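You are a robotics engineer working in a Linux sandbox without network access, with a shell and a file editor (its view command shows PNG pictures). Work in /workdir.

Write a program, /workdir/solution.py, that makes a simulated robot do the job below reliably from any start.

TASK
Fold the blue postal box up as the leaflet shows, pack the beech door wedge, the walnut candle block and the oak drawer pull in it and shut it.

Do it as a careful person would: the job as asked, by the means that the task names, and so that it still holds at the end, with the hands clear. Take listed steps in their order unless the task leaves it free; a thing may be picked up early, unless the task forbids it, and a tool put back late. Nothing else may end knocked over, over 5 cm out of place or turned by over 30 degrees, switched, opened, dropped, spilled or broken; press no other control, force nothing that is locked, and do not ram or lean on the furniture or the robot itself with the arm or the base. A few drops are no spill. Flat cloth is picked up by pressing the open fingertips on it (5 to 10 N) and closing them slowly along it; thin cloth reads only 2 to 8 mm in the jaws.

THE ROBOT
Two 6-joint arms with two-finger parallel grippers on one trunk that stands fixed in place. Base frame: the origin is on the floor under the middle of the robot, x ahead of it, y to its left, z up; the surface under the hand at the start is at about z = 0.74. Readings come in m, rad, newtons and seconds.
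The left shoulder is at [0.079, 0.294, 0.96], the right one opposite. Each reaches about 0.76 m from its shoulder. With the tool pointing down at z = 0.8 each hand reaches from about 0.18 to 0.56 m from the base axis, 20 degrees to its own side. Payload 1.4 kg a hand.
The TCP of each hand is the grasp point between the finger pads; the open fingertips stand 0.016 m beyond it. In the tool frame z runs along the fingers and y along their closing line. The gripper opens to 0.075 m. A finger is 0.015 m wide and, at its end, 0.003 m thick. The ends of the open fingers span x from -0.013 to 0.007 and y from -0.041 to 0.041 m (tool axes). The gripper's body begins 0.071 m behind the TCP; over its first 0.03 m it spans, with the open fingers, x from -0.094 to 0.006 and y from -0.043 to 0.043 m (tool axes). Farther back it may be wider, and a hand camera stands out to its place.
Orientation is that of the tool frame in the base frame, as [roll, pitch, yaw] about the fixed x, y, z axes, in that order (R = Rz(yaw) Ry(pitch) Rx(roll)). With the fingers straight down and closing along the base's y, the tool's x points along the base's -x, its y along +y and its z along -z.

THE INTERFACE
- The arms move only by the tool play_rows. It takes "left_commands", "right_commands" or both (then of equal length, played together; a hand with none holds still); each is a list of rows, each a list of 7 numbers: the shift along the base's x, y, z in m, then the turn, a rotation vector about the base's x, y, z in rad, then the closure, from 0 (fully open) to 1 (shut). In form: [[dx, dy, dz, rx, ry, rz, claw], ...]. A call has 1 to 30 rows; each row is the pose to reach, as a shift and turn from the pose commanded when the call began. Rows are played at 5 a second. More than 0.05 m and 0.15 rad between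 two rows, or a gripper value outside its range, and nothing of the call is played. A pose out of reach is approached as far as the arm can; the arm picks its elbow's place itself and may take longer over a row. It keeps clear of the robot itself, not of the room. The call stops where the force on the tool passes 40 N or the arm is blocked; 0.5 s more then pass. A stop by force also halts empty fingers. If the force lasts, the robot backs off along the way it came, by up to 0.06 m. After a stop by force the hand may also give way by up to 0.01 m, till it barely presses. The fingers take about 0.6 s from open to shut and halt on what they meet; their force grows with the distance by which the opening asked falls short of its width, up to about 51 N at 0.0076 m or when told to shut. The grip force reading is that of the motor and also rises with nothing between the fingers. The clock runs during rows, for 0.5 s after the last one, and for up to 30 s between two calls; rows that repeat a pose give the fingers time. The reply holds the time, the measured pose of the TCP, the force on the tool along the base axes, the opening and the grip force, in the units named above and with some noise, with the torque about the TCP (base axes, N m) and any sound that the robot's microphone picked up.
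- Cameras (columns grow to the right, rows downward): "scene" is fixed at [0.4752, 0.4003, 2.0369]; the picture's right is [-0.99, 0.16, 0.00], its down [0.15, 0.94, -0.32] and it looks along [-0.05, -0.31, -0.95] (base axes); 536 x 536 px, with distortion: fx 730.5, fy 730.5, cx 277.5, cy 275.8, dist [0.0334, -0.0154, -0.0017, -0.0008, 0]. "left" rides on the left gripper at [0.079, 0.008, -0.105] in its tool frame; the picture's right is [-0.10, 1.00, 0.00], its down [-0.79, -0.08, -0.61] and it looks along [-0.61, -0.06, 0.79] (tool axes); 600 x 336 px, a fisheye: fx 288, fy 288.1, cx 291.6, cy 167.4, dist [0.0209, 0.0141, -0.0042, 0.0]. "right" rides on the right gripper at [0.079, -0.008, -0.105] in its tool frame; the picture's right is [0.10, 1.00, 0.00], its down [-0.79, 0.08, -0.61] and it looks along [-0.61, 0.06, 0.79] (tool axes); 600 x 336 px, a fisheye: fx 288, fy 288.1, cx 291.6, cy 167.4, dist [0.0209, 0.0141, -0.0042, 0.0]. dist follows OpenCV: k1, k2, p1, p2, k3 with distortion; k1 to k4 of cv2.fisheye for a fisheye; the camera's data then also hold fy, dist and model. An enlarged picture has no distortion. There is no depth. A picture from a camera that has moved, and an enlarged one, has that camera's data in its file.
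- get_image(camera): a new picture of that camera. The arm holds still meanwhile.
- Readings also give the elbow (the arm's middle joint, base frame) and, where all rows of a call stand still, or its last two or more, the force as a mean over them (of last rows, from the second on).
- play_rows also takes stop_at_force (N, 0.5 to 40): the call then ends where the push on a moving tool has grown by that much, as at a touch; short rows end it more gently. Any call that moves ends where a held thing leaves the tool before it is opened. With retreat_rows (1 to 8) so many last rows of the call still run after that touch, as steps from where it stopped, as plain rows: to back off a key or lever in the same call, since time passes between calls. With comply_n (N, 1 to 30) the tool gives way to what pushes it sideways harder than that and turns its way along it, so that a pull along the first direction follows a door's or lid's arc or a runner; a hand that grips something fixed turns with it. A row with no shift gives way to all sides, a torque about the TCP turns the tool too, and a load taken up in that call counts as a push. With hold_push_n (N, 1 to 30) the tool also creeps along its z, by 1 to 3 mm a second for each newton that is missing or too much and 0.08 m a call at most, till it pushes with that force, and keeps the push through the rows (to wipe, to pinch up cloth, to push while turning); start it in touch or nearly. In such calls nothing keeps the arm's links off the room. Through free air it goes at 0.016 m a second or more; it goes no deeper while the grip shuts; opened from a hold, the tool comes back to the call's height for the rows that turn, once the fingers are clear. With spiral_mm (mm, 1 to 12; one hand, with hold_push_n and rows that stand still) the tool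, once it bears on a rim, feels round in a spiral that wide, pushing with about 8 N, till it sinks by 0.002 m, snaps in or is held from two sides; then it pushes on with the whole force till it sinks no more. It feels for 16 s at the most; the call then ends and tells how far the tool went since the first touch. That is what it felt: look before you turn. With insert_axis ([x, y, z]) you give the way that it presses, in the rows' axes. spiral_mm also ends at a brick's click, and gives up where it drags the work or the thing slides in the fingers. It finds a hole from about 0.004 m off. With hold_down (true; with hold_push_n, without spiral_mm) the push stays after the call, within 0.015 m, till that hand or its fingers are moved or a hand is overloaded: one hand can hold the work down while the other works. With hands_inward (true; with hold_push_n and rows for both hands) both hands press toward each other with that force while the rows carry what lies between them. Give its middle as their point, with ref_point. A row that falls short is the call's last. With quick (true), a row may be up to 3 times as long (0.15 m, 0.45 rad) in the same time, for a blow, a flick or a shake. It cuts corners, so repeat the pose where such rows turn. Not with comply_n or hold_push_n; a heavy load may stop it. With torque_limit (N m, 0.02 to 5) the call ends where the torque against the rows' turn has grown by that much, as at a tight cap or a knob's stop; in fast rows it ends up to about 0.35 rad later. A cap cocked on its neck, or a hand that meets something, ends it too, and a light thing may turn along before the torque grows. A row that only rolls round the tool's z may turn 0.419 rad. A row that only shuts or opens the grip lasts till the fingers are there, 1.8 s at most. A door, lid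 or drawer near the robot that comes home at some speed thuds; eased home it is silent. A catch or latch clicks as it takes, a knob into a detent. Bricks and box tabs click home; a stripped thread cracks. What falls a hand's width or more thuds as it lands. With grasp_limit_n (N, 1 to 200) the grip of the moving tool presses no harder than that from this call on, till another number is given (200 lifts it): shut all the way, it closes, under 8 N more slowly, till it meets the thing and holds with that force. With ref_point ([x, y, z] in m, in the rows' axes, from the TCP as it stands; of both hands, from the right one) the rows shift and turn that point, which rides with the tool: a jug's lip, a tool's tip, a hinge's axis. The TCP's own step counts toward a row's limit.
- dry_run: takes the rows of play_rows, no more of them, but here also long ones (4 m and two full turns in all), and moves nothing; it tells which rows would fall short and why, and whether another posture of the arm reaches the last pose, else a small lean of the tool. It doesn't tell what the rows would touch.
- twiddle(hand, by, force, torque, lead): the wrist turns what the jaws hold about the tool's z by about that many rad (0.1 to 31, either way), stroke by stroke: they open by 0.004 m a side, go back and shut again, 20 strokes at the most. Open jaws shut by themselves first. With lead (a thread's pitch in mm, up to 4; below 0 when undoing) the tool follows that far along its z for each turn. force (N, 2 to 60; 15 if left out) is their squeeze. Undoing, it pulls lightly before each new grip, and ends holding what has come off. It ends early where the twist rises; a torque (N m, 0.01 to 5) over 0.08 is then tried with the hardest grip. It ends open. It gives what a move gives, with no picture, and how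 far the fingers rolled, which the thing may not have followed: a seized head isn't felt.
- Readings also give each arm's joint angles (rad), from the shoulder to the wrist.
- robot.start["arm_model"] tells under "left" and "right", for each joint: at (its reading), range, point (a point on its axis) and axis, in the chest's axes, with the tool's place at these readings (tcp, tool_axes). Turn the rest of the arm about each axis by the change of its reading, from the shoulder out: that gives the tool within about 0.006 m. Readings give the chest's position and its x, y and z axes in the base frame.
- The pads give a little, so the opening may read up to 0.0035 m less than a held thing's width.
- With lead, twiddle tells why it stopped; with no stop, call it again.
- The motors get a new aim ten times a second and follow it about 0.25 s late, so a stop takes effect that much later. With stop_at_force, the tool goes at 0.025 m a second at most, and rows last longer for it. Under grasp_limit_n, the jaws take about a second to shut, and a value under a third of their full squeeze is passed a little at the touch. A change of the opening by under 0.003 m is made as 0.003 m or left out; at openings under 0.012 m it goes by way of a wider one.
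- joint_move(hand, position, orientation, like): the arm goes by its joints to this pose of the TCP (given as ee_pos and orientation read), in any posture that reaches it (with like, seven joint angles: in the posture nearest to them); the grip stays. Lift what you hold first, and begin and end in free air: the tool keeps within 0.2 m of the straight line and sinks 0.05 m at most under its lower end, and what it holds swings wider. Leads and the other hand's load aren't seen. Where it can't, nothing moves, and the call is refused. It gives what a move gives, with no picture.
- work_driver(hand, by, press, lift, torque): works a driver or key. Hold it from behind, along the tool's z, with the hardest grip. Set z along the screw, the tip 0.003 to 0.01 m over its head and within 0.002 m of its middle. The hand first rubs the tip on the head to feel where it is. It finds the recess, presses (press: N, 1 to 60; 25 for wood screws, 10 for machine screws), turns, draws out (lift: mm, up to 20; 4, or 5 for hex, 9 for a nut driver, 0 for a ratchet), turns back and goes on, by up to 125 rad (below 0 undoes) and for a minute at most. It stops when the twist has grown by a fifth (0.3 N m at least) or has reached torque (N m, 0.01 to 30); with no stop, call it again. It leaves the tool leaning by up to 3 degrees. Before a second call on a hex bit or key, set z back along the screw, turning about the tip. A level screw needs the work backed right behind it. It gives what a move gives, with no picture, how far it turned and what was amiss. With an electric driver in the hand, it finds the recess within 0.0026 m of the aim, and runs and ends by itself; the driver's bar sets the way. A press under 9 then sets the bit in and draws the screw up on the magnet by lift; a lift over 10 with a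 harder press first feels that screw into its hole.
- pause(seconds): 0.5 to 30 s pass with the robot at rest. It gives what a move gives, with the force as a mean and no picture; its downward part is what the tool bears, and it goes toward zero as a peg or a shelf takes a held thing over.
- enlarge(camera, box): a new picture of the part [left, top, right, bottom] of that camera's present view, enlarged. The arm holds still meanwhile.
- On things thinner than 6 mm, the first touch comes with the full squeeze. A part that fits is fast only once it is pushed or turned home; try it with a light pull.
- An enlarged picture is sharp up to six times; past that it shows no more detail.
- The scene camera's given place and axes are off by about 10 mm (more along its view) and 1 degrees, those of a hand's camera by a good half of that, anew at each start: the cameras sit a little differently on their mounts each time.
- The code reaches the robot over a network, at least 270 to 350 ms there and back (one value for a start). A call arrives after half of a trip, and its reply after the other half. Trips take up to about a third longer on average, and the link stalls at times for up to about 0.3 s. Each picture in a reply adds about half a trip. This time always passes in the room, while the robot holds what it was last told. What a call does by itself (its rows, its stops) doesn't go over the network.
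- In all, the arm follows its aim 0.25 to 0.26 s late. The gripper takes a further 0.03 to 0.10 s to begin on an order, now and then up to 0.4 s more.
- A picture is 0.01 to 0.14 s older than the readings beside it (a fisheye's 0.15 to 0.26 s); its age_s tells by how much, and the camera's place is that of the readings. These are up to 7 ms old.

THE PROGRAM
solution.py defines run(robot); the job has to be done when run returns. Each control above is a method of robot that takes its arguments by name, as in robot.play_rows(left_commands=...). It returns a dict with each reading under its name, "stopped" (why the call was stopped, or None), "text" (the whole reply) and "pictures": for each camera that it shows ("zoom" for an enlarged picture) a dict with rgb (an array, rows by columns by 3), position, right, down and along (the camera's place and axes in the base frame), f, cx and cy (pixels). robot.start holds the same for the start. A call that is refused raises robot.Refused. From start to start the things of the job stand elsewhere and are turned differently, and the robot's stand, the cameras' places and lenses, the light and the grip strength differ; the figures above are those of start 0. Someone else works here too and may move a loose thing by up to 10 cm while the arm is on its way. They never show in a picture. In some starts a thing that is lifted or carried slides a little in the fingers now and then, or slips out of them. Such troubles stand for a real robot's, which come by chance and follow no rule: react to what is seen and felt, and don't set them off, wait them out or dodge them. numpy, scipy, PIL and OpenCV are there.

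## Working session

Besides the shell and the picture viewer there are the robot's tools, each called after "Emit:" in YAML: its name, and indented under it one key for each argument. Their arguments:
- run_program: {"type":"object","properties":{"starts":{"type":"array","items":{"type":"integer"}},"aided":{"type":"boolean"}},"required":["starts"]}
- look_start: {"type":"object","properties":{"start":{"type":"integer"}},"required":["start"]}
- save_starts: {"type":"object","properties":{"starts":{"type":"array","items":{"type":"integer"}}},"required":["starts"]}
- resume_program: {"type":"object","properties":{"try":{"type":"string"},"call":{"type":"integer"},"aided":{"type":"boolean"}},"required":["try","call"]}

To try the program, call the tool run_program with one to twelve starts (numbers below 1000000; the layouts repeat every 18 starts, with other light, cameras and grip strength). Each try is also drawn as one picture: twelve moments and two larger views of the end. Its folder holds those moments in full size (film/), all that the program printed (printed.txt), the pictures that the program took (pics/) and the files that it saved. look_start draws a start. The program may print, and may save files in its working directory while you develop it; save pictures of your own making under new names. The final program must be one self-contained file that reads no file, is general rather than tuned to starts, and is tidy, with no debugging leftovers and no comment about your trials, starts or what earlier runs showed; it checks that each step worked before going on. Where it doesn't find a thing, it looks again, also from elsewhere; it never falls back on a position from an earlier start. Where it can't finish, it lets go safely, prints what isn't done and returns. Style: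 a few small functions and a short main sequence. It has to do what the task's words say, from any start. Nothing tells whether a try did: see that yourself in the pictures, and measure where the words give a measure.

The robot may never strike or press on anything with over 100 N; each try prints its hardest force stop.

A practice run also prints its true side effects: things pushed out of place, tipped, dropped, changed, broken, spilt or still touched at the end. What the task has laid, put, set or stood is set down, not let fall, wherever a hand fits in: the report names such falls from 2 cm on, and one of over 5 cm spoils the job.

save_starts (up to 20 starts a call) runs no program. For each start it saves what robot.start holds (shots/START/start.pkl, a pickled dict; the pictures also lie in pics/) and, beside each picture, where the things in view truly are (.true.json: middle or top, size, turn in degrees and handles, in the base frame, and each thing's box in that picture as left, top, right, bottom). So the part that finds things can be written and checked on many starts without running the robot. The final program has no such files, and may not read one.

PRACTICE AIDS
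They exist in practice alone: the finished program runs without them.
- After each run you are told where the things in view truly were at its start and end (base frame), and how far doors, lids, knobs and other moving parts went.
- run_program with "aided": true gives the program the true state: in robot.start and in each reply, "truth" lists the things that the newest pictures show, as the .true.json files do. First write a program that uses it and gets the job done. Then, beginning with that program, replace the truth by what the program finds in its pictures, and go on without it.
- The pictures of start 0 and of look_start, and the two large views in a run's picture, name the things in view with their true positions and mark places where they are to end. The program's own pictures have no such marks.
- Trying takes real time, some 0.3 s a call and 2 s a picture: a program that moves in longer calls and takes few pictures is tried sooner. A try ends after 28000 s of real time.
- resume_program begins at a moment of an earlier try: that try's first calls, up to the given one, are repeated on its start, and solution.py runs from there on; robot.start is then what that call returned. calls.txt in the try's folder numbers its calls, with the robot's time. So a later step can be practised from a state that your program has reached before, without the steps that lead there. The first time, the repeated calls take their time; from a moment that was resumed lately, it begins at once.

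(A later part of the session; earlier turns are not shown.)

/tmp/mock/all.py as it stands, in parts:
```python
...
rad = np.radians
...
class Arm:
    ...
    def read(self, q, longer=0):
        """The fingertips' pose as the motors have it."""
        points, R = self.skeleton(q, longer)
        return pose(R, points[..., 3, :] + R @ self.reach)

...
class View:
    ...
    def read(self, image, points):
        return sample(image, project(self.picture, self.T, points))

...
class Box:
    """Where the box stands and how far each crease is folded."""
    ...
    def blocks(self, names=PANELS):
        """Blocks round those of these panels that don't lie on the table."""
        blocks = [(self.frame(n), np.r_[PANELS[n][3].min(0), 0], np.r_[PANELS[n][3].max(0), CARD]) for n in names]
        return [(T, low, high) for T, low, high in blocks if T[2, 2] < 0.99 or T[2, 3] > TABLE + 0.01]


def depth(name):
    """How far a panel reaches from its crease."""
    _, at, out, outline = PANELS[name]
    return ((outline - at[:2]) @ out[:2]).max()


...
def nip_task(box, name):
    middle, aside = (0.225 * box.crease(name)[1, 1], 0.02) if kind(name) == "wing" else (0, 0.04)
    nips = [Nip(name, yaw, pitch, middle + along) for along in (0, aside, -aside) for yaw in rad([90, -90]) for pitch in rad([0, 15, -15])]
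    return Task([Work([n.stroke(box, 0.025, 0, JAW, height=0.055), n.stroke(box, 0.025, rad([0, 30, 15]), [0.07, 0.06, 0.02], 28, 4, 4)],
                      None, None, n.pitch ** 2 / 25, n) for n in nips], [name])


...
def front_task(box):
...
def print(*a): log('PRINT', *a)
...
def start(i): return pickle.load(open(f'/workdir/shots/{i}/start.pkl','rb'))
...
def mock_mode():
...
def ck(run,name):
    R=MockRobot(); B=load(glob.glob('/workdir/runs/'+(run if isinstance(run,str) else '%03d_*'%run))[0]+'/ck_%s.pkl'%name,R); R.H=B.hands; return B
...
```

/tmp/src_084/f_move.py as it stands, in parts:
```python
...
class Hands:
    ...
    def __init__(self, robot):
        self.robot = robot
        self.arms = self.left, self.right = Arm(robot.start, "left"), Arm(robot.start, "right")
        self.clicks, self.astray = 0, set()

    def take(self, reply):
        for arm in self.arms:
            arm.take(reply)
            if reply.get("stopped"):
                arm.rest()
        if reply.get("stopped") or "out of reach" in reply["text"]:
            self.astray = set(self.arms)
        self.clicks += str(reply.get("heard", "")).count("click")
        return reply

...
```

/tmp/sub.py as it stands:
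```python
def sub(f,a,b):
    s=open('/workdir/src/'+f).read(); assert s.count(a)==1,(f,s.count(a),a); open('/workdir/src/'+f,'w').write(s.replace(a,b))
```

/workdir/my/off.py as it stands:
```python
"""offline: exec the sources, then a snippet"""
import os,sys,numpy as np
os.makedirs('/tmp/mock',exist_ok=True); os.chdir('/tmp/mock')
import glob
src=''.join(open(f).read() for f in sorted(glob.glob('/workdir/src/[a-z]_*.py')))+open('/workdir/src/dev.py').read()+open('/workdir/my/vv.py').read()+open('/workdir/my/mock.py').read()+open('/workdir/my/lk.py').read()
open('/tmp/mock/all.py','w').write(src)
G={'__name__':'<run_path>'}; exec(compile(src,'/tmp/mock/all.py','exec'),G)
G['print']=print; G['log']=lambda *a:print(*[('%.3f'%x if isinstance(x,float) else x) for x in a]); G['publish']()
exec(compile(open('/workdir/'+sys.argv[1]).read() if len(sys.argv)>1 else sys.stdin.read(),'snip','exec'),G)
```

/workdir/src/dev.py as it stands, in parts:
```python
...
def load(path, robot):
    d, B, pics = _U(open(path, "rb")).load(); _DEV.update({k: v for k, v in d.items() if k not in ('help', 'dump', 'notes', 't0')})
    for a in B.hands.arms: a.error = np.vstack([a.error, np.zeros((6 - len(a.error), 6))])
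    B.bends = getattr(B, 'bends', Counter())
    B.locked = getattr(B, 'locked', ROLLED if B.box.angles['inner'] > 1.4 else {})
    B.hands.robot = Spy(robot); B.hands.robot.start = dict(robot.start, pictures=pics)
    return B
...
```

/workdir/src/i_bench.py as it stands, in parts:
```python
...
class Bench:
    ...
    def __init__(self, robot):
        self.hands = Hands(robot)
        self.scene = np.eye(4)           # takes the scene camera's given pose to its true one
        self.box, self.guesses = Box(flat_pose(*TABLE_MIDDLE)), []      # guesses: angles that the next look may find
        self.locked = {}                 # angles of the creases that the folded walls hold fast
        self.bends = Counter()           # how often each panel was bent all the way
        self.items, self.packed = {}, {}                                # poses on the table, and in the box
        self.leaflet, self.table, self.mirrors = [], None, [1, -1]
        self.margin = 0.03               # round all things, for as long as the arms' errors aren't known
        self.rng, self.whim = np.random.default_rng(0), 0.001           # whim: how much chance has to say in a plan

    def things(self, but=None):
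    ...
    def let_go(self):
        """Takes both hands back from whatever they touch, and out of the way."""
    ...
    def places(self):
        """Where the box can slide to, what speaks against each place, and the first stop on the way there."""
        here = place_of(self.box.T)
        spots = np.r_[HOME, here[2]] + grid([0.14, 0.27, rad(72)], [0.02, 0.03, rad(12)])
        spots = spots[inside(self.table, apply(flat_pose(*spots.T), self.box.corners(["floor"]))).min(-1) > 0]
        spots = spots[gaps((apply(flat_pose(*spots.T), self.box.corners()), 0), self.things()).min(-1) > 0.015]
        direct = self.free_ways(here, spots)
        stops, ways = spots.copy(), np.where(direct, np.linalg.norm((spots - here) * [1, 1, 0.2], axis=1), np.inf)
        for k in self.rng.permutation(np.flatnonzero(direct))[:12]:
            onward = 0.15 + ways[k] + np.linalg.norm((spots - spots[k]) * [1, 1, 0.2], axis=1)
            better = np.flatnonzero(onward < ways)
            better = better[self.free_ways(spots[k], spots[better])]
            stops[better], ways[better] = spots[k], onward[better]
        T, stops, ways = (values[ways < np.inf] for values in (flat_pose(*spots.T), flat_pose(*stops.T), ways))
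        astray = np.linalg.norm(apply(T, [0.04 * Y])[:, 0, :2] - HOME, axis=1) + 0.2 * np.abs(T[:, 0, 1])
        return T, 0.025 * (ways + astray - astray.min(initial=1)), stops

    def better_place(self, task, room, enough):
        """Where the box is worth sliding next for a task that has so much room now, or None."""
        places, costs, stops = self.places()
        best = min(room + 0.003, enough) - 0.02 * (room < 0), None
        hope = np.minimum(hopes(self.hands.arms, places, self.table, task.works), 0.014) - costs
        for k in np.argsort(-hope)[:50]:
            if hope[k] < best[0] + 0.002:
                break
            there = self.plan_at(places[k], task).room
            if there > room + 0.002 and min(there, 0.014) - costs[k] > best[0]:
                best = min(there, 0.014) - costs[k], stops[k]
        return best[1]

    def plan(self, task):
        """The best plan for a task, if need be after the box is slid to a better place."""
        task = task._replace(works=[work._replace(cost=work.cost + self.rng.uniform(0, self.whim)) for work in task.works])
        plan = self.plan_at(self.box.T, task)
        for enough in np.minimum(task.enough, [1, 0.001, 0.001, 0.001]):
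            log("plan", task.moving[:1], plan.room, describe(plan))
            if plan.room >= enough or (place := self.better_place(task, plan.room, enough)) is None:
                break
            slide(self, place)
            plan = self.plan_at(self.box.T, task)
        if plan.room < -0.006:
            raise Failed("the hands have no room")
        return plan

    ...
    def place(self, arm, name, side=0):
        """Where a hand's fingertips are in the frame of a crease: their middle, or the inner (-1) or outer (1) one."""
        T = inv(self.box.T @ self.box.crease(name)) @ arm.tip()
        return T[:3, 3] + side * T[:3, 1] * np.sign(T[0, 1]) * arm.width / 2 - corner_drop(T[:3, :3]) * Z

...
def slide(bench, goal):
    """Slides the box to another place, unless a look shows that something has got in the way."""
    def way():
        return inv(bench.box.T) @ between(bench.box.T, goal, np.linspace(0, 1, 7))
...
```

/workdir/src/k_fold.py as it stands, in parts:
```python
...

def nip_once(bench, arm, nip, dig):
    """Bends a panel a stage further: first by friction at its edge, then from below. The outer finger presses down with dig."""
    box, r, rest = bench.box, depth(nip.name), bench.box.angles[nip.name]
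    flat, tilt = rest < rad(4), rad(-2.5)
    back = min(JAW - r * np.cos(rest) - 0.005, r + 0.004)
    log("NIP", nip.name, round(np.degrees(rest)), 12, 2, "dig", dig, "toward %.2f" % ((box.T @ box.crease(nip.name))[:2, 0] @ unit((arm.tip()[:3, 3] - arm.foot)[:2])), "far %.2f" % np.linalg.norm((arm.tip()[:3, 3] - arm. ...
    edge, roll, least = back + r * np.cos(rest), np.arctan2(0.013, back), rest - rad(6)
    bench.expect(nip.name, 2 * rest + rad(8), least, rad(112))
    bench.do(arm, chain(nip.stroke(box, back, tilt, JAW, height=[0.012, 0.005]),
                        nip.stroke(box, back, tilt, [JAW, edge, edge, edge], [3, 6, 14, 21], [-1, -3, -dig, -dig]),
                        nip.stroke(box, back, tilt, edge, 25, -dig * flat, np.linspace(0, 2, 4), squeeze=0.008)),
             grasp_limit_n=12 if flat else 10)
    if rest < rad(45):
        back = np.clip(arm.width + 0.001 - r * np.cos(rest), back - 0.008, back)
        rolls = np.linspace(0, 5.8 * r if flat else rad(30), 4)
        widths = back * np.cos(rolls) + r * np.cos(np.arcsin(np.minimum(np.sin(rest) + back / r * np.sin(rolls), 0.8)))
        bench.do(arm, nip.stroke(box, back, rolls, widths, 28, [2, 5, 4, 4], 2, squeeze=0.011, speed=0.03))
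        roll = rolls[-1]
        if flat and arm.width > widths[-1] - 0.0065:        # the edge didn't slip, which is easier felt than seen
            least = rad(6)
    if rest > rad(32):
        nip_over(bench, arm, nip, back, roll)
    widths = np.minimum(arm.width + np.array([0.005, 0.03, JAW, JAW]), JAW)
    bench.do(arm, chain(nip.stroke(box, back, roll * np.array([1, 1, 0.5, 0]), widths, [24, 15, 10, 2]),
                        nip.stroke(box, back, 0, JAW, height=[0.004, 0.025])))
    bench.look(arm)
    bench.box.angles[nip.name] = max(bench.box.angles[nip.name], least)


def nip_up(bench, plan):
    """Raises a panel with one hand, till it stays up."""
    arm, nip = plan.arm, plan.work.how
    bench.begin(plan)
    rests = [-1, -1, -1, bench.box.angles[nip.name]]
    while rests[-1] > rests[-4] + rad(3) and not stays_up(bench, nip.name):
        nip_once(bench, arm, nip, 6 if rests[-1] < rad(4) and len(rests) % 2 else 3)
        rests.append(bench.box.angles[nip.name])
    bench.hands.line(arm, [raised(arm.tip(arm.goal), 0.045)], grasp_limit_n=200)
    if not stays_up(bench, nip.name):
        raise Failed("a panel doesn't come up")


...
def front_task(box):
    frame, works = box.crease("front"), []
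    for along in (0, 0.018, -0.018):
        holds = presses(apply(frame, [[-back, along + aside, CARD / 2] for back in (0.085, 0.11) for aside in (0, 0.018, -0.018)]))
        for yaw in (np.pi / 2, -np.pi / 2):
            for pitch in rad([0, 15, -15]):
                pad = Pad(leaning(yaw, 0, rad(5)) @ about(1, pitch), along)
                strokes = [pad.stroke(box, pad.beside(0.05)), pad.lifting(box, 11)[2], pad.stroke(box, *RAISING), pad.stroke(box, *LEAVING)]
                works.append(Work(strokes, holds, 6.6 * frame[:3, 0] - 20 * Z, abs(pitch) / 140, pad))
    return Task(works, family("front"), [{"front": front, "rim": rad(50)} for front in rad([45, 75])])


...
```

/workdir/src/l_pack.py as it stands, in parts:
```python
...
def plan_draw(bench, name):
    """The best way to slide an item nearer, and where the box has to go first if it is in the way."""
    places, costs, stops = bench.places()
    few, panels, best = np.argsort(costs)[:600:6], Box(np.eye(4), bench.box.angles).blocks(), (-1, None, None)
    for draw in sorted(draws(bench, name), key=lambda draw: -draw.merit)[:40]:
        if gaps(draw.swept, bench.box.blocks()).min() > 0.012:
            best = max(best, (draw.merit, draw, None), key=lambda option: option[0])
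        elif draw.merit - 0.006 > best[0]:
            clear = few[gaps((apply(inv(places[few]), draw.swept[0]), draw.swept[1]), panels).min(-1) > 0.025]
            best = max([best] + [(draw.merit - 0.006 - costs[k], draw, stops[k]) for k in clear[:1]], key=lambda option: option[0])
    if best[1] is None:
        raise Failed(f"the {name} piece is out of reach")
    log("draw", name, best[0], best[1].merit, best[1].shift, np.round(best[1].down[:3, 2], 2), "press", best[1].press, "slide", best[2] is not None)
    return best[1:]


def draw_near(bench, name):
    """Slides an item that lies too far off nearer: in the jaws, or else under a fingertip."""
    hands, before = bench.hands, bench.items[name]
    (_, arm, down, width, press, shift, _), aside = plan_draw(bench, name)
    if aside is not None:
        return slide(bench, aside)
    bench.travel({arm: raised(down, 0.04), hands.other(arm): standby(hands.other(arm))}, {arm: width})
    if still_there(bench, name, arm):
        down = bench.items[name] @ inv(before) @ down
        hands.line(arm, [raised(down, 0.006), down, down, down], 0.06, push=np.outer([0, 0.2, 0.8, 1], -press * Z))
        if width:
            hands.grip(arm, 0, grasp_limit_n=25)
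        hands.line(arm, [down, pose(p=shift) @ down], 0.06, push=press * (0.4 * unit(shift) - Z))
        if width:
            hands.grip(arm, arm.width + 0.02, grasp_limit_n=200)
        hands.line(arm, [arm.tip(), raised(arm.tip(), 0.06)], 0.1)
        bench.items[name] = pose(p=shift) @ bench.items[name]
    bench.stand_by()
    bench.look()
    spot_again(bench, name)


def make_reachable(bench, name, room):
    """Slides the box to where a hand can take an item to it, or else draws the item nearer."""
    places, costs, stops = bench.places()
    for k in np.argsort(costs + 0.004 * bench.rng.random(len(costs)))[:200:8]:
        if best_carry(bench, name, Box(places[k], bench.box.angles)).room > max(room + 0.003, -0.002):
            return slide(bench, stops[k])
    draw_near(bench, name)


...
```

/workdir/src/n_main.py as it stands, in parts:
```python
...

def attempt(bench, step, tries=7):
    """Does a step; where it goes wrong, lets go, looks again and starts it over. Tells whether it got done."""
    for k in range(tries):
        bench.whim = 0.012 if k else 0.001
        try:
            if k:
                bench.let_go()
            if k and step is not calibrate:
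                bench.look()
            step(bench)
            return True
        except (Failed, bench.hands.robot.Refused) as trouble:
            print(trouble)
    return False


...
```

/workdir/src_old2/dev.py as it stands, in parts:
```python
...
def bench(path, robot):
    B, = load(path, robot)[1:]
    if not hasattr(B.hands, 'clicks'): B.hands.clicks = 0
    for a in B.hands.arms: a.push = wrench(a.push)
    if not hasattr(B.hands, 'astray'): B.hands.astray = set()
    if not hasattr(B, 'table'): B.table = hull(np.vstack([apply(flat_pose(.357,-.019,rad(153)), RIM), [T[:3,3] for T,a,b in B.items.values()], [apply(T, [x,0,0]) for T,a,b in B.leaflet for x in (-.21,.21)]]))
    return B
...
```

```bash
cd /workdir; sed -n '/^\[628 /,/STEP 6/p' runs/084_start47/log.txt | grep -v "route\|joint_move" | sed -e 's/flex \[[^]]*\] \[[^]]*\] //; s/  */ /g' | cut -c1-140 | head -64; echo; cat runs/08[4]_start*/log.txt runs/076_start*/log.txt runs/070_start*/log.txt | grep -h "NIP" | awk '{n=$4; sub(/[+-]/,"",n); if(pn==$4 && pr<15){k=n" rest"(pr<4?"0-3":(pr<7?"4-6":"7-14"))" dig"pd" pitch"(pp==0?"0":"15"); t[k]++; if($5>pr+3)s[k]++}; pn=$4; pr=$5; pd=$9; pp=$NF} END{for(k in t) print k, s[k]+0"/"t[k]}' | sort
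```

```text
[628 1405s] look share 0.75 0.1s moved 3 err 1.2 0.4 -0.1 | rim=80.2?
[628 1405s] plan ['wing-'] 0.011 right p[-94. 225. 61.] cam 90 lean 15 to -90
[631 1410s] look share 0.71 0.1s moved 3 err 0.9 2.9 0.0 | 
[631 1410s] NIP wing- 5 12 2 dig 3 toward 0.78 far 0.42 pitch 15
[632 1416s] at [-91 221 -2] off [-2 -4 -6] F [-2 3 19] w68 box=(503, 10, 151.0, 0)
[633 1420s] at [-79 222 12] off [ 3 -2 -10] F [-4 -2 17] w51 
[634 1423s] at [-96 225 30] off [-2 0 0] F [-1 -2 -4] w75 
[636 1423s] look share 0.72 0.3s moved 1 err 0.9 2.8 0.2 | 
[636 1423s] NIP wing- 5 12 2 dig 3 toward 0.79 far 0.42 pitch 15
[637 1428s] at [-92 221 -2] off [-2 -4 -6] F [-4 -1 20] w67 box=(504, 10, 151.0, 0)
[638 1432s] at [-81 222 12] off [ 3 -3 -9] F [-5 -2 18] w52 
[639 1435s] at [-97 224 31] off [-3 -1 1] F [ 0 -1 -2] w75 
[641 1435s] look share 0.74 0.2s moved 1 err 0.6 2.7 0.0 | 
[641 1435s] NIP wing- 5 12 2 dig 3 toward 0.79 far 0.43 pitch 15
[642 1441s] at [-93 221 -2] off [-3 -4 -6] F [-4 0 19] w66 
[643 1445s] at [-82 222 12] off [ 2 -3 -10] F [-6 -2 16] w50 box=(505, 10, 151.0, 0)
[644 1448s] at [-96 223 31] off [-2 -2 1] F [ 0 0 -4] w75 box=(504, 10, 151.0, 0)
[646 1448s] look share 0.74 0.3s moved 1 err 0.8 2.3 0.1 | 
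[647 1451s] PRINT a panel doesn't come up
[650 1456s] look share 0.75 0.1s moved 2 err 1.4 -0.0 -0.0 | 
[650 1456s] plan ['wing-'] 0.012 right p[-95. 245. 61.] cam 90 lean 15 to -90
[653 1461s] look share 0.71 0.1s moved 3 err 1.2 2.7 0.0 | 
[653 1461s] NIP wing- 5 12 2 dig 3 toward 0.80 far 0.42 pitch 15
[654 1467s] at [-92 242 -2] off [-3 -3 -6] F [-2 3 18] w67 wing-=7 box=(505, 10, 151.0, 0)
[655 1471s] at [-80 242 12] off [ 3 -3 -10] F [-5 0 16] w51 wing-=6
[656 1474s] at [-97 243 32] off [-3 -2 1] F [ 1 -1 -2] w75 
[658 1474s] look share 0.74 0.3s moved 2 err 0.7 2.8 0.1 | 
[658 1474s] NIP wing- 6 12 2 dig 3 toward 0.81 far 0.42 pitch 15
[659 1479s] at [-91 242 -2] off [-2 -3 -6] F [-7 -3 18] w68 flap=48
[660 1483s] at [-79 243 11] off [ 3 -2 -11] F [-5 -1 16] w49 wing-=5 box=(506, 10, 151.0, 0)
[661 1486s] at [-94 243 32] off [-1 -2 1] F [ 1 0 -4] w75 box=(505, 11, 151.0, 0)
[663 1486s] look share 0.73 0.2s moved 1 err 0.4 2.5 0.1 | 
[663 1486s] NIP wing- 6 12 2 dig 3 toward 0.81 far 0.41 pitch 15
[664 1491s] at [-91 242 -2] off [-2 -3 -6] F [-6 -3 18] w68 wing-=7 box=(506, 11, 152.0, 0)
[665 1495s] at [-88 241 12] off [-5 -3 -9] F [-8 -1 16] w51 wing-=52
[666 1498s] at [-95 244 32] off [-2 -1 1] F [ 2 0 -4] w75 wing-=22 box=(504, 13, 151.0, 0)
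[668 1498s] look share 0.75 0.3s moved 2 err 0.5 2.5 0.1 | 
[668 1498s] NIP wing- 22 12 2 dig 3 toward 0.81 far 0.42 pitch 15
[669 1504s] at [-90 242 -2] off [-3 -3 -6] F [-7 0 20] w65 wing-=23 box=(505, 13, 151.0, 0)
[670 1507s] at [-85 241 11] off [-6 -4 -9] F [-7 -1 16] w45 wing-=70
[671 1511s] at [-94 243 31] off [-1 -1 0] F [ 1 0 -3] w74 wing-=33 box=(504, 16, 151.0, 0)
[673 1511s] look share 0.73 0.2s moved 3 err 0.7 2.9 0.0 | 
[673 1511s] NIP wing- 33 12 2 dig 3 toward 0.81 far 0.41 pitch 15
[674 1516s] at [-82 241 -2] off [ 0 -4 -6] F [-3 2 20] w62 wing-=43 box=(505, 16, 151.0, 0)
[675 1520s] at [-67 242 8] off [ 8 -3 -11] F [-5 -2 18] w38 wing-=102
[676 1522s] at [-58 242 1] off [ 1 -3 -7] F [-5 -2 27] w14 wing-=149
[678 1531s] at [-94 244 32] off [-2 -1 1] F [ 0 0 -4] w75 wing-=87 box=(504, 16, 151.0, 0)
[680 1531s] look share 0.73 0.2s moved 1 err 0.7 2.4 0.1 | 
[680 1531s] NIP wing- 88 12 2 dig 3 toward 0.80 far 0.41 pitch 15
[681 1537s] at [-61 241 -2] off [-1 -4 -6] F [-3 1 18] w46 wing-=90 box=(505, 16, 151.0, 0)
[682 1540s] at [-49 240 3] off [-2 -5 -6] F [-7 0 18] w24 wing-=160
[684 1549s] at [-76 244 31] off [-3 -1 1] F [ 0 -1 -4] w73 wing-=95 box=(502, 19, 151.0, 0)
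[686 1549s] look share 0.70 0.1s moved 4 err 1.1 2.6 0.1 | 
[687 1552s] CHECKPOINT 5 call 687 real 2273 front=90? rim=80.2 inner=98.9? flap=48 side+=90 wing+=90 backE+=90 frontE+=90? side-=89 wing-=95
[687 1552s] STEP 6 folding the back wall up

flap rest0-3 dig3 pitch0 19/20
flap rest0-3 dig3 pitch15 8/8
flap rest0-3 dig6 pitch0 1/1
flap rest4-6 dig3 pitch0 3/3
flap rest4-6 dig3 pitch15 2/2
flap rest7-14 dig3 pitch0 16/16
flap rest7-14 dig3 pitch15 6/6
side rest0-3 dig3 pitch0 54/59
side rest0-3 dig3 pitch15 16/19
side rest0-3 dig6 pitch0 2/3
side rest0-3 dig6 pitch15 1/2
side rest4-6 dig3 pitch0 24/30
side rest4-6 dig3 pitch15 12/13
side rest4-6 dig6 pitch0 1/2
side rest7-14 dig3 pitch0 36/36
side rest7-14 dig3 pitch15 3/3
wing rest0-3 dig3 pitch0 7/13
wing rest0-3 dig3 pitch15 35/65
wing rest0-3 dig6 pitch0 2/5
wing rest0-3 dig6 pitch15 4/17
wing rest4-6 dig3 pitch0 3/3
wing rest4-6 dig3 pitch15 24/40
wing rest4-6 dig6 pitch15 0/1
wing rest7-14 dig3 pitch0 7/7
wing rest7-14 dig3 pitch15 22/24
```

```bash
cd /workdir; PYTHONPATH=my python3 - <<'E'
from sub import sub
sub('k_fold.py', '''def nip_once(bench, arm, nip, dig):
    """Bends a panel a stage further: first by friction at its edge, then from below. The outer finger presses down with dig."""
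    box, r, rest = bench.box, depth(nip.name), bench.box.angles[nip.name]
    flat, tilt = rest < rad(4), rad(-2.5)
''', '''def nip_once(bench, arm, nip, flat, dig):
    """Bends a panel a stage further: a flat one by friction at its edge, else from below. The outer finger presses down with dig."""
    box, r, rest, tilt = bench.box, depth(nip.name), bench.box.angles[nip.name], rad(-2.5)
''')
sub('k_fold.py', '''        nip_once(bench, arm, nip, 6 if rests[-1] < rad(4) and len(rests) % 2 else 3)
''', '''        misses = sum(rests[-1] < min(rest + rad(2), rad(8)) for rest in rests[-3:-1])
        nip_once(bench, arm, nip, rests[-1] < rad(8 if misses == 2 else 4), 6 if misses == 1 else 3)
''')
sub('i_bench.py', '''        """Where the box can slide to, what speaks against each place, and the first stop on the way there."""''', '''        """Where the box can slide to, what speaks against each place, and the stops on the way to each."""''')
sub('i_bench.py', '''        return T, 0.025 * (ways + astray - astray.min(initial=1)), stops
''', '''        routes = [[place] if np.allclose(stop, place) else [stop, place] for stop, place in zip(stops, T)]
        return T, 0.025 * (ways + astray - astray.min(initial=1)), routes
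''')
sub('i_bench.py', '''        """Where the box is worth sliding next for a task that has so much room now, or None."""
        places, costs, stops = self.places()
        best = min(room + 0.003, enough) - 0.02 * (room < 0), None
''', '''        """The stops on the way to a place that is worth the sliding for a task with so much room now, if there is one."""
        places, costs, routes = self.places()
        best = min(room + 0.003, enough) - 0.02 * (room < 0), []
''')
sub('i_bench.py', '''best = min(there, 0.014) - costs[k], stops[k]''', '''best = min(there, 0.014) - costs[k], routes[k]''')
sub('i_bench.py', '''[1, 0.001, 0.001, 0.001]):''', '''[1, 0, -0.002, -0.004]):''')
sub('i_bench.py', '''            if plan.room >= enough or (place := self.better_place(task, plan.room, enough)) is None:
                break
            slide(self, place)
''', '''            if plan.room >= enough or not (stops := self.better_place(task, plan.room, enough)):
                break
            slide_along(self, stops)
''')
s=open('src/i_bench.py').read()
s+='''

def slide_along(bench, stops):
    for stop in stops:
        slide(bench, stop)
'''
open('src/i_bench.py','w').write(s)
sub('l_pack.py', '''    """The best way to slide an item nearer, and where the box has to go first if it is in the way."""
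    places, costs, stops = bench.places()
    few, panels, best = np.argsort(costs)[:600:6], Box(np.eye(4), bench.box.angles).blocks(), (-1, None, None)
''', '''    """The best way to slide an item nearer, and by what stops the box has to go aside first if it is in the way."""
    places, costs, routes = bench.places()
    few, panels, best = np.argsort(costs)[:600:6], Box(np.eye(4), bench.box.angles).blocks(), (-1, None, [])
''')
sub('l_pack.py', '''(draw.merit, draw, None)''', '''(draw.merit, draw, [])''')
sub('l_pack.py', '''draw, stops[k]) for k in clear[:1]]''', '''draw, routes[k]) for k in clear[:1]]''')
sub('l_pack.py', '''"slide", best[2] is not None)''', '''"slide", len(best[2]))''')
sub('l_pack.py', '''    if aside is not None:
        return slide(bench, aside)
''', '''    if aside:
        return slide_along(bench, aside)
''')
sub('l_pack.py', '''    places, costs, stops = bench.places()
    for k in np.argsort(costs + 0.004''', '''    places, costs, routes = bench.places()
    for k in np.argsort(costs + 0.004''')
sub('l_pack.py', '''return slide(bench, stops[k])''', '''return slide_along(bench, routes[k])''')
sub('f_move.py', '''        self.clicks, self.astray = 0, set()
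''', '''        self.time, self.clicks, self.astray = robot.start["t"], 0, set()
''')
sub('f_move.py', '''        self.clicks += str(''', '''        self.time = reply.get("t", self.time)
        self.clicks += str(''')
sub('n_main.py', '''def attempt(bench, step, tries=7):
    """Does a step; where it goes wrong, lets go, looks again and starts it over. Tells whether it got done."""
    for k in range(tries):
''', '''def attempt(bench, step, tries=14, patience=900):
    """Does a step; where it goes wrong, lets go, looks again and starts it over. Tells whether it got done."""
    until = bench.hands.time + patience
    for k in range(tries):
        if bench.hands.time > until:
            break
''')
sub('dev.py', '> 750:', '> 1000:')
sub('dev.py', '''    B.bends = getattr''', '''    B.hands.time = robot.start['t']; B.bends = getattr''')
E
grep -n "places()\|slide(" src/[a-z]_*.py; grep -n "def ck" -A8 my/mock.py; cat runs/08[4]_start*/log.txt runs/076_start*/log.txt runs/070_start*/log.txt runs/068_start*/log.txt | awk '/TRY/{p=$4; n++; getline; getline; getline; ok=($0 ~ /rim=[1-9][0-9]/ || $0 ~ /front=[1-9][0-9]/); t[p]++; s[p]+=ok} END{for(k in t) print k, s[k]"/"t[k]}'; cat my/m2.py
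```

```text
src/i_bench.py:123:        places, costs, routes = self.places()
src/i_bench.py:203:def slide(bench, goal):
src/i_bench.py:231:        slide(bench, stop)
src/l_pack.py:208:    places, costs, routes = bench.places()
src/l_pack.py:246:    places, costs, routes = bench.places()
29:def ck(run,name):
30-    R=MockRobot(); B=load(glob.glob('/workdir/runs/'+(run if isinstance(run,str) else '%03d_*'%run))[0]+'/ck_%s.pkl'%name,R); R.H=B.hands; return B
31-def mock_bench(i,park=True):
32-    s=start(i); R=MockRobot(s); B=Bench(R); R.H=B.hands; b,it=truth(i); B.margin=0
33-    v=scene_view(i) or View(s['pictures']['scene'],camera_pose(s['pictures']['scene']))
34-    B.box=Box(flat_pose(*b)); B.leaflet=find_leaflet(v); B.items={n:flat_pose(*p) for n,p in it.items()}
35-    feet = apply(B.leaflet[0][0] @ inv(LEAFLET_FACE), [[x, y, 0] for x in (-0.21, 0.21) for y in (0, 0.15)])
36-    known = np.vstack([apply(B.box.T, 0.8 * B.box.corners()), feet, *(apply(T, item_corners(name)) for name, T in B.items.items())])
37-    B.table = find_table(v, known); B.v=v; B.known=hull(known)
5 1/6
7 15/29
8 0/5
10 8/14
12 0/5
import sys
mock_mode(); lg=log
for i in map(int,sys.argv[2:]):
    log=lambda *a:None
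    B=mock_bench(i); p=place_of(B.box.T)*[100,100,57.3]
    print(i,'(%.0f,%.0f,%.0f)'%tuple(p),rehearse(B),flush=True)
```

```bash
cd /workdir; for f in runs/084_start*/log.txt runs/076_start*/log.txt; do awk -v f=$(echo $f | cut -c6-16) '/plan \[.front.\]/{pl=$0; sub(/.*\] [-0-9.]* /,"",pl); sub(/HOLD.*/,"",pl); sub(/p\[.*\]/,"",pl)} /look share/{e=$9" "$10} /TRY/{p=$4; getline a; getline b; getline c; for(i=0;i<3;i++){s=(i==0?a:i==1?b:c); sub(/.*at \[/,"[",s); sub(/ off.*F /," F",s); sub(/ box=.*/,"",s); sub(/ w[0-9]+/,"",s); gsub(/(side|[a-z]*E)[+-]=[0-9?]*/,"",s); gsub(/  +/," ",s); gsub(/\[ /,"[",s); o[i]=s}; if(f!="084_start47") print f, pl, "e", e, "P" p, o[1], o[2]}' $f; done | cut -c1-175
```

```text
084_start39 left  cam -0 lean 5 to -90  e err 0.9 P7 [21 -165 0] F[6 -11 3]  [20 -129 69] F[0 -4 -4] front=19 rim=37 inner=14
084_start42 left  cam -0 lean 5 to -90  e err -0.7 P7 [2 -169 0] F[-4 -8 8]  [1 -137 69] F[0 -6 -2] front=28 rim=15 inner=13
084_start46 left  cam 1 lean 16 to -18  e err 0.0 P7 [3 -167 3] F[-12 -8 -1]  [3 -132 68] F[1 -4 -4] front=17 rim=41 inner=13
084_start48 left  cam 1 lean 16 to -18  e err -0.1 P7 [2 -165 4] F[3 -12 3]  [-4 -100 83] F[4 -9 -1] rim=3 inner=-2
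084_start48 left  cam 1 lean 16 to -18  e err -4.4 P10 [4 -164 4] F[1 -12 4] rim=3 [2 -117 74] F[5 -13 -1] front=23 rim=48 inner=11
084_start49 right  cam 0 lean 5 to -90  e err -0.2 P7 [1 -165 2] F[-2 -15 -1]  [2 -125 68] F[0 -13 -1] front=14 rim=49 inner=14
084_start50 right  cam -180 lean 5 to -90  e err 0.1 P7 [-21 -167 -1] F[2 -11 -2]  [-27 -110 68] F[3 -4 -1] rim=4 inner=-2
084_start50 right  cam -180 lean 5 to -90  e err -0.1 P10 [-21 -163 -1] F[1 -12 -2] inner=-1 [-20 -133 68] F[3 -7 0] front=26 rim=22 inner=13
084_start52 left  cam 1 lean 16 to -18  e err 0.0 P7 [24 -166 2] F[7 -9 4]  [19 -104 72] F[-2 -1 -3] front=1 
084_start52 left  cam 1 lean 16 to -18  e err 0.4 P10 [25 -164 2] F[10 -12 4] front=0 [20 -103 73] F[0 -1 -4] front=1
084_start52 left  cam 1 lean 16 to -18  e err -0.3 P5 [25 -166 2] F[8 -8 4] front=0 [20 -104 72] F[0 0 -4] 
084_start52 left  cam 1 lean 16 to -18  e err -0.4 P12 [26 -164 2] F[9 -14 3]  [21 -102 72] F[0 -1 -4] front=1
084_start52 left  cam 1 lean 16 to -18  e err -0.1 P8 [25 -165 2] F[7 -10 3]  [20 -102 72] F[0 -1 -4] 
084_start52 left  cam 1 lean 16 to -18  e err -2.2 P7 [7 -165 1] F[8 -9 4]  [1 -104 73] F[0 0 -3] front=1 rim=-1 inner=-1
084_start52 left  cam 1 lean 16 to -18  e err -2.1 P10 [8 -163 1] F[10 -12 5]  [3 -106 72] F[-1 1 -3] rim=2 inner=-2
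084_start52 left  cam 1 lean 16 to -18  e err -2.2 P5 [8 -165 2] F[8 -6 4] front=0 [7 -132 68] F[0 -4 -4] front=20 rim=34 inner=12
084_start53 left  cam -0 lean 5 to -90  e err 1.1 P7 [20 -166 0] F[7 -10 3]  [19 -138 69] F[1 -6 -3] front=27 rim=15 inner=14
084_start55 left  cam -0 lean 5 to -90  e err 0.6 P7 [22 -165 2] F[6 -11 4]  [21 -134 69] F[2 -5 -3] front=23 rim=25 inner=14
084_start56 left  cam 1 lean 16 to -18  e err 0.3 P7 [4 -166 2] F[4 -9 4]  [4 -133 70] F[1 -5 -4] front=22 rim=28 inner=14
084_start58 left  cam -0 lean 5 to -90  e err -0.5 P7 [21 -165 0] F[0 -8 5]  [23 -135 69] F[1 -3 -3] front=23 rim=25 inner=14
076_start19 left  cam -0 lean 5 to -90  e err 0.6 P7 [19 -165 0] F[3 -9 3]  [20 -132 69] F[1 -5 -3] front=22 rim=29 inner=14
076_start21 left  cam -0 lean 5 to -90  e err 0.1 P7 [20 -165 1] F[4 -9 3]  [20 -131 70] F[2 -5 -3] front=19 rim=35 inner=14
076_start22 left  cam -0 lean 5 to -90  e err -0.6 P7 [21 -166 1] F[4 -9 2] [20 -137 68] F[0 -4 -4] front=22 rim=25 inner=14
076_start23 left  cam -0 lean 5 to -90  e err -0.4 P7 [22 -165 1] F[5 -8 3]  [9 -116 73] F[0 -1 -3] rim=3 inner=-2
076_start23 left  cam -0 lean 5 to -90  e err -0.9 P10 [23 -164 1] F[5 -12 4] rim=4 inner=-1 [24 -134 68] F[1 -4 -3] front=25 rim=24 inner=14
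076_start25 left  cam 1 lean 16 to -18  e err 1.8 P7 [24 -168 2] F[10 -13 5]  [19 -101 78] F[10 -7 0] inner=1
076_start25 left  cam 1 lean 16 to -18  e err -1.1 P10 [24 -162 3] F[8 -13 3]  [24 -131 72] F[12 -11 1] front=24 rim=26 inner=14
076_start26 left  cam 1 lean 16 to -18  e err 0.8 P7 [22 -166 2] F[-11 -7 0] [22 -137 71] F[2 -6 -1] front=27 rim=17 inner=14
076_start27 left  cam -0 lean 5 to -90  e err 0.3 P7 [4 -166 1] F[6 -14 4]  [-8 -101 79] F[4 -8 0] rim=6 inner=-2
076_start27 left  cam -0 lean 5 to -90  e err 0.2 P10 [4 -164 2] F[3 -16 3] rim=5 [2 -117 68] F[6 -12 -1] front=16 rim=58 inner=10
076_start28 left  cam 1 lean 16 to -18  e err 1.9 P7 [23 -167 1] F[-9 -8 -1]  [20 -99 72] F[-5 -1 -3] front=1 
076_start28 left  cam 1 lean 16 to -18  e err 1.3 P10 [20 -163 1] F[-13 -11 -1]  [20 -135 73] F[2 -5 -2] front=29 rim=16 inner=14
076_start30 left  cam -0 lean 5 to -90  e err -0.4 P7 [20 -166 0] F[6 -14 2]  [19 -125 70] F[8 -10 1] front=19 rim=42 inner=14
076_start33 left  cam -0 lean 5 to -90  e err -0.0 P7 [18 -166 0] F[4 -11 5]  [5 -105 78] F[0 -1 -4] rim=4 inner=-2
076_start33 left  cam -0 lean 5 to -90  e err -0.5 P10 [20 -165 1] F[2 -15 3] rim=4 [19 -121 70] F[0 -2 -4] front=18 rim=50 inner=12 
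076_start36 left  cam -0 lean 5 to -90  e err -0.2 P7 [22 -165 0] F[5 -7 4]  [21 -136 69] F[2 -5 -2] front=28 rim=15 inner=14
076_start38 left  cam -0 lean 5 to -90  e err -0.1 P7 [19 -166 1] F[6 -11 2]  [19 -132 68] F[1 -5 -2] front=19 rim=34 inner=14
```

```bash
cd /workdir; PYTHONPATH=my python3 - <<'E'
from sub import sub
sub('i_bench.py', '''        self.rng, self.whim = np.random.default_rng(0), 0.001           # whim: how much chance has to say in a plan
''', '''        self.rng, self.retries = np.random.default_rng(0), 0            # retries: of the step in hand
''')
sub('i_bench.py', '''        """The best plan for a task, if need be after the box is slid to a better place."""
        task = task._replace(works=[work._replace(cost=work.cost + self.rng.uniform(0, self.whim)) for work in task.works])
''', '''        """The best plan for a task, if need be after the box is slid to a better place.

        Retries by turns leave more to chance, and insist more on the handiest way of working."""
        whim, care = (0.012, 1) if self.retries % 2 else (0.001, 7 if self.retries % 4 else 1)
        task = task._replace(works=[work._replace(cost=care * work.cost + self.rng.uniform(0, whim)) for work in task.works])
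''')
sub('n_main.py', '''    for k in range(tries):
        if bench.hands.time > until:
            break
        bench.whim = 0.012 if k else 0.001
        try:
            if k:
                bench.let_go()
            if k and step is not calibrate:
''', '''    for bench.retries in range(tries):
        if bench.hands.time > until:
            break
        try:
            if bench.retries:
                bench.let_go()
            if bench.retries and step is not calibrate:
''')
sub('k_fold.py', 'abs(pitch) / 140, pad))', 'abs(pitch) / 80, pad))')
sub('dev.py', '''B.hands.time = robot.start['t']; ''', '''B.hands.time = robot.start.get('t', 0); B.retries = 0; ''')
E
grep -n "whim" src/*.py my/mock.py; sed -n 1,28p my/mock.py; sed -n 38,80p my/mock.py
```

```text
src/i_bench.py:138:        whim, care = (0.012, 1) if self.retries % 2 else (0.001, 7 if self.retries % 4 else 1)
src/i_bench.py:139:        task = task._replace(works=[work._replace(cost=care * work.cost + self.rng.uniform(0, whim)) for work in task.works])
class MockRobot:
    Refused=KeyError
    def __init__(s,start={}): s.start=start; s.t=0; s.n=0; s.H=None
    def rep(s): s.n+=1; return dict(stopped=None,text='',pictures={'zoom':None,'left':None,'right':None,'scene':None},t=s.t)
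    def play_rows(s,**k):
        r=s.rep()
        for a in s.H.arms:
            rows=k.get(a.side+'_commands')
            if rows is None: continue
            rows=np.array(rows); assert len(rows)<=30 and np.isfinite(rows).all()
            d=np.diff(np.vstack([np.zeros(7),rows]),axis=0); assert np.linalg.norm(d[:,:3],axis=1).max()<.05
            T=a.read(a.aim)@pose(p=[0,0,-.018]); T=pose(turn(rows[-1,3:6])@T[:3,:3],T[:3,3]+rows[-1,:3])@pose(p=[0,0,.018])
            r.update({a.side+'_joint angles':np.insert(a.goal+(a.error[3]+PLAY)*-a.way,2,0),a.side+'_grip_width':max(.075*(1-rows[-1,6]),.025*s.__dict__.get('holding',0)),a.side+'_force':[0,0,0]}); n=len(rows)
        s.t+=n*.2+.85; r['t']=s.t
        return r
    def pause(s,seconds): s.t+=seconds; return s.rep()
    def __getattr__(s,n): return lambda **k:s.rep()
def mock_mode():
    def look(B,arm=None):
        a=B.box.angles; B.guesses=[]
        for n in a:
            if n[:4]=='wing' and a[n]>rad(80): a[n]=rad(98)
            if 'ear' in n and a[n]>rad(70): a[n]=rad(88)
        if a['inner']>1: B.hands.clicks=2; a.update(ROLLED)
        if a['lid']>1: a.update(SHUT)
        return 0
    Bench.look=look; Bench.hand_view=lambda *a:None; Bench.scene_view=lambda *a:None; _DEV['notes']=False
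    globals().update(spot_again=lambda *a:None, refit=lambda B,name,*a:True, holds_item=lambda arm:True, keep=lambda *a:None)
    if park: B.stand_by()
    return B
def rehearse(B,first=1,last=10,verbose=False):
    out=[]; t0=time.time(); old=log
    def lg(*a):
        if verbose: old(*a)
        if a[0]=='STEP': out.append('|')
        if a[0]=='plan' and a[1]!=['floor']: out.append('%.0f'%(a[2]*1e3))
        if a[0]=='SLIDE from': out.append('S(%.0f,%.0f,%.0f)'%tuple(a[3]*[100,100,1]))
        if a[0]=='carry': out.append('%s%.0f'%(a[1][0],a[2]*1e3))
        if a[0]=='draw': out.append('D%.0f'%(a[3]*1e3))
        if a[0]=='route' and a[3]>.003: out.append('r%.0f'%(a[3]*1e3))
        if a[0]=='FAILED': out.append('FAILED')
    globals().update(log=lg, print=lambda *a: out.append('!'+str(a[0])[:20]))
    try: steps(B,first,last)
    finally: globals().update(log=old, print=_print)
    R=getattr(B.hands.robot,'r',B.hands.robot) if isinstance(B.hands.robot,Spy) else B.hands.robot
    return ' '.join(out)+' t=%.0f calls=%d cpu=%.0f'%(R.t,R.n,time.time()-t0)
```

```bash
cd /workdir; cat > my/t47.py <<'E'
mock_mode()
lg=log
log=lambda *a: lg(*a) if a[0] in ('plan','SLIDE from') else None
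for run in ('084_start47','084_start52','084_start48'):
  for r in (0,2):
    B=ck(run,'2'); B.retries=r; print(run,'retries',r)
    try: B.plan(front_task(B.box))
    except Failed as e: print(e)
B=ck('084_start47','4'); B.retries=2
for n in ('wing-','wing+'):
    try: B.plan(nip_task(B.box,n))
    except Failed as e: print(e)
E
(python3 my/off.py my/t47.py 2>&1 | cut -c1-150) & python3 my/off.py my/m2.py 13 11 2>&1 | tail -5; wait
```

```text
084_start47 retries 0
plan ['front'] 0.000 left p[  -0. -175.   53.] cam 1 lean 16 to -18 HOLD p[-0. 29.  4.] cam -24 lean 12 to 90
SLIDE from [  0.382  -0.152 162.55 ] to [  0.4    -0.12  174.551]
plan ['floor'] 0.020 left p[ 90. -40.  84.] cam -90 lean 0 to -180
plan ['front'] 0.007 left p[  18. -175.   52.] cam -0 lean 5 to -90 HOLD p[36. 29.  4.] cam -47 lean 12 to 90
084_start47 retries 2
plan ['front'] -0.010 left p[  18. -175.   52.] cam -0 lean 5 to -90 HOLD p[18. 29.  4.] cam -24 lean 12 to 90
SLIDE from [  0.382  -0.152 162.55 ] to [  0.4    -0.12  174.551]
plan ['floor'] 0.020 left p[ 90. -40.  84.] cam -90 lean 0 to -180
plan ['front'] 0.007 left p[  18. -175.   52.] cam -0 lean 5 to -90 HOLD p[36. 29.  4.] cam -47 lean 12 to 90
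084_start52 retries 0
plan ['front'] 0.001 left p[  18. -175.   53.] cam 1 lean 16 to -18 HOLD p[18. 29.  4.] cam -24 lean 12 to 90
SLIDE from [  0.385  -0.148 157.555] to [  0.42   -0.12  169.556]
plan ['floor'] 0.020 right p[ 91. -40.  84.] cam 90 lean 0 to -180
plan ['front'] 0.007 left p[   0. -175.   53.] cam 1 lean 16 to -18 HOLD p[ 0. 28.  4.] cam 21 lean 30 to 90
084_start52 retries 2
plan ['front'] -0.020 left p[ -18. -175.   53.] cam 1 lean 16 to -18 HOLD p[-18.   4.   3.] cam 0 lean 30 to 90
SLIDE from [  0.385  -0.148 157.555] to [  0.42   -0.12  169.556]
plan ['floor'] 0.020 right p[ 91. -40.  84.] cam 90 lean 0 to -180
plan ['front'] 0.007 left p[  18. -175.   52.] cam -0 lean 5 to -90 HOLD p[36. 29.  4.] cam -47 lean 12 to 90
084_start48 retries 0
plan ['front'] 0.006 left p[  -0. -175.   53.] cam 1 lean 16 to -18 HOLD p[-0. 29.  6.] cam 14 lean 45 to 60
084_start48 retries 2
plan ['front'] -0.011 left p[  18. -175.   52.] cam -180 lean 5 to -90 HOLD p[18. 29.  6.] cam 38 lean 45 to 90
SLIDE from [   0.432   -0.186 -166.826] to [   0.44    -0.12  -166.826]
plan ['floor'] 0.019 right p[-92.  40.  84.] cam -90 lean 0 to -180
plan ['front'] 0.011 left p[  18. -175.   52.] cam -0 lean 5 to -90 HOLD p[18. 29.  6.] cam 38 lean 45 to 90
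plan ['wing-'] -0.003 right p[-94. 205.  58.] cam 90 lean 0 to -90
SLIDE from [  0.469  -0.056 162.422] to [  0.48   -0.03  150.421]
plan ['floor'] 0.020 left p[87.  0. 84.] cam -90 lean 0 to -180
plan ['wing-'] 0.012 right p[-94. 205.  58.] cam 90 lean 0 to -90
plan ['wing+'] 0.005 right p[ 94. 205.  58.] cam 90 lean 0 to -90
SLIDE from [  0.48   -0.03  150.421] to [  0.5    -0.03  162.422]
plan ['floor'] 0.020 left p[ 87. -40.  84.] cam 90 lean 0 to -180
plan ['wing+'] 0.016 right p[ 94. 205.  58.] cam 90 lean 0 to -90
13 (35,-13,121) | 19 20 | 14 -11 S(38,-18,133) 12 8 -1000 S(40,-15,133) 9 | -1000 S(34,-15,109) 5 | -3 S(34,-6,157) 16 | -4 S(36,-3,157) 3 -5 -1000 S(48,-9,133) 13 | -1000 S(34,-6,169) 3 | o-8 S(40,-9,-143) o0 | b9 | w5 | -1000 S(40,3,-179) 18 t=824 calls=277 cpu=76
11 (44,-8,125) | 19 12 | 16 15 -6 S(46,-3,149) 16 -1000 S(36,-12,149) 12 | -1 S(40,-12,173) 8 | 17 | -2 S(46,-6,161) 18 11 10 | 1 S(44,-6,173) 15 | o-62 D-16 o5 | b-105 D-12 S(42,-27,161) b-105 D-12 b7 | w-77 D4 w-10 S(38,-18,173) w-0 | 14 t=845 calls=280 cpu=67
```

```bash
cd /workdir; sed -i 's|abs(pitch) / 80, pad))|abs(pitch) / 60, pad))|' src/k_fold.py; rm -rf /tmp/src_085; cp -r src /tmp/src_085; ./b.sh 'auto(robot)'
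```

```text
(no output)
```

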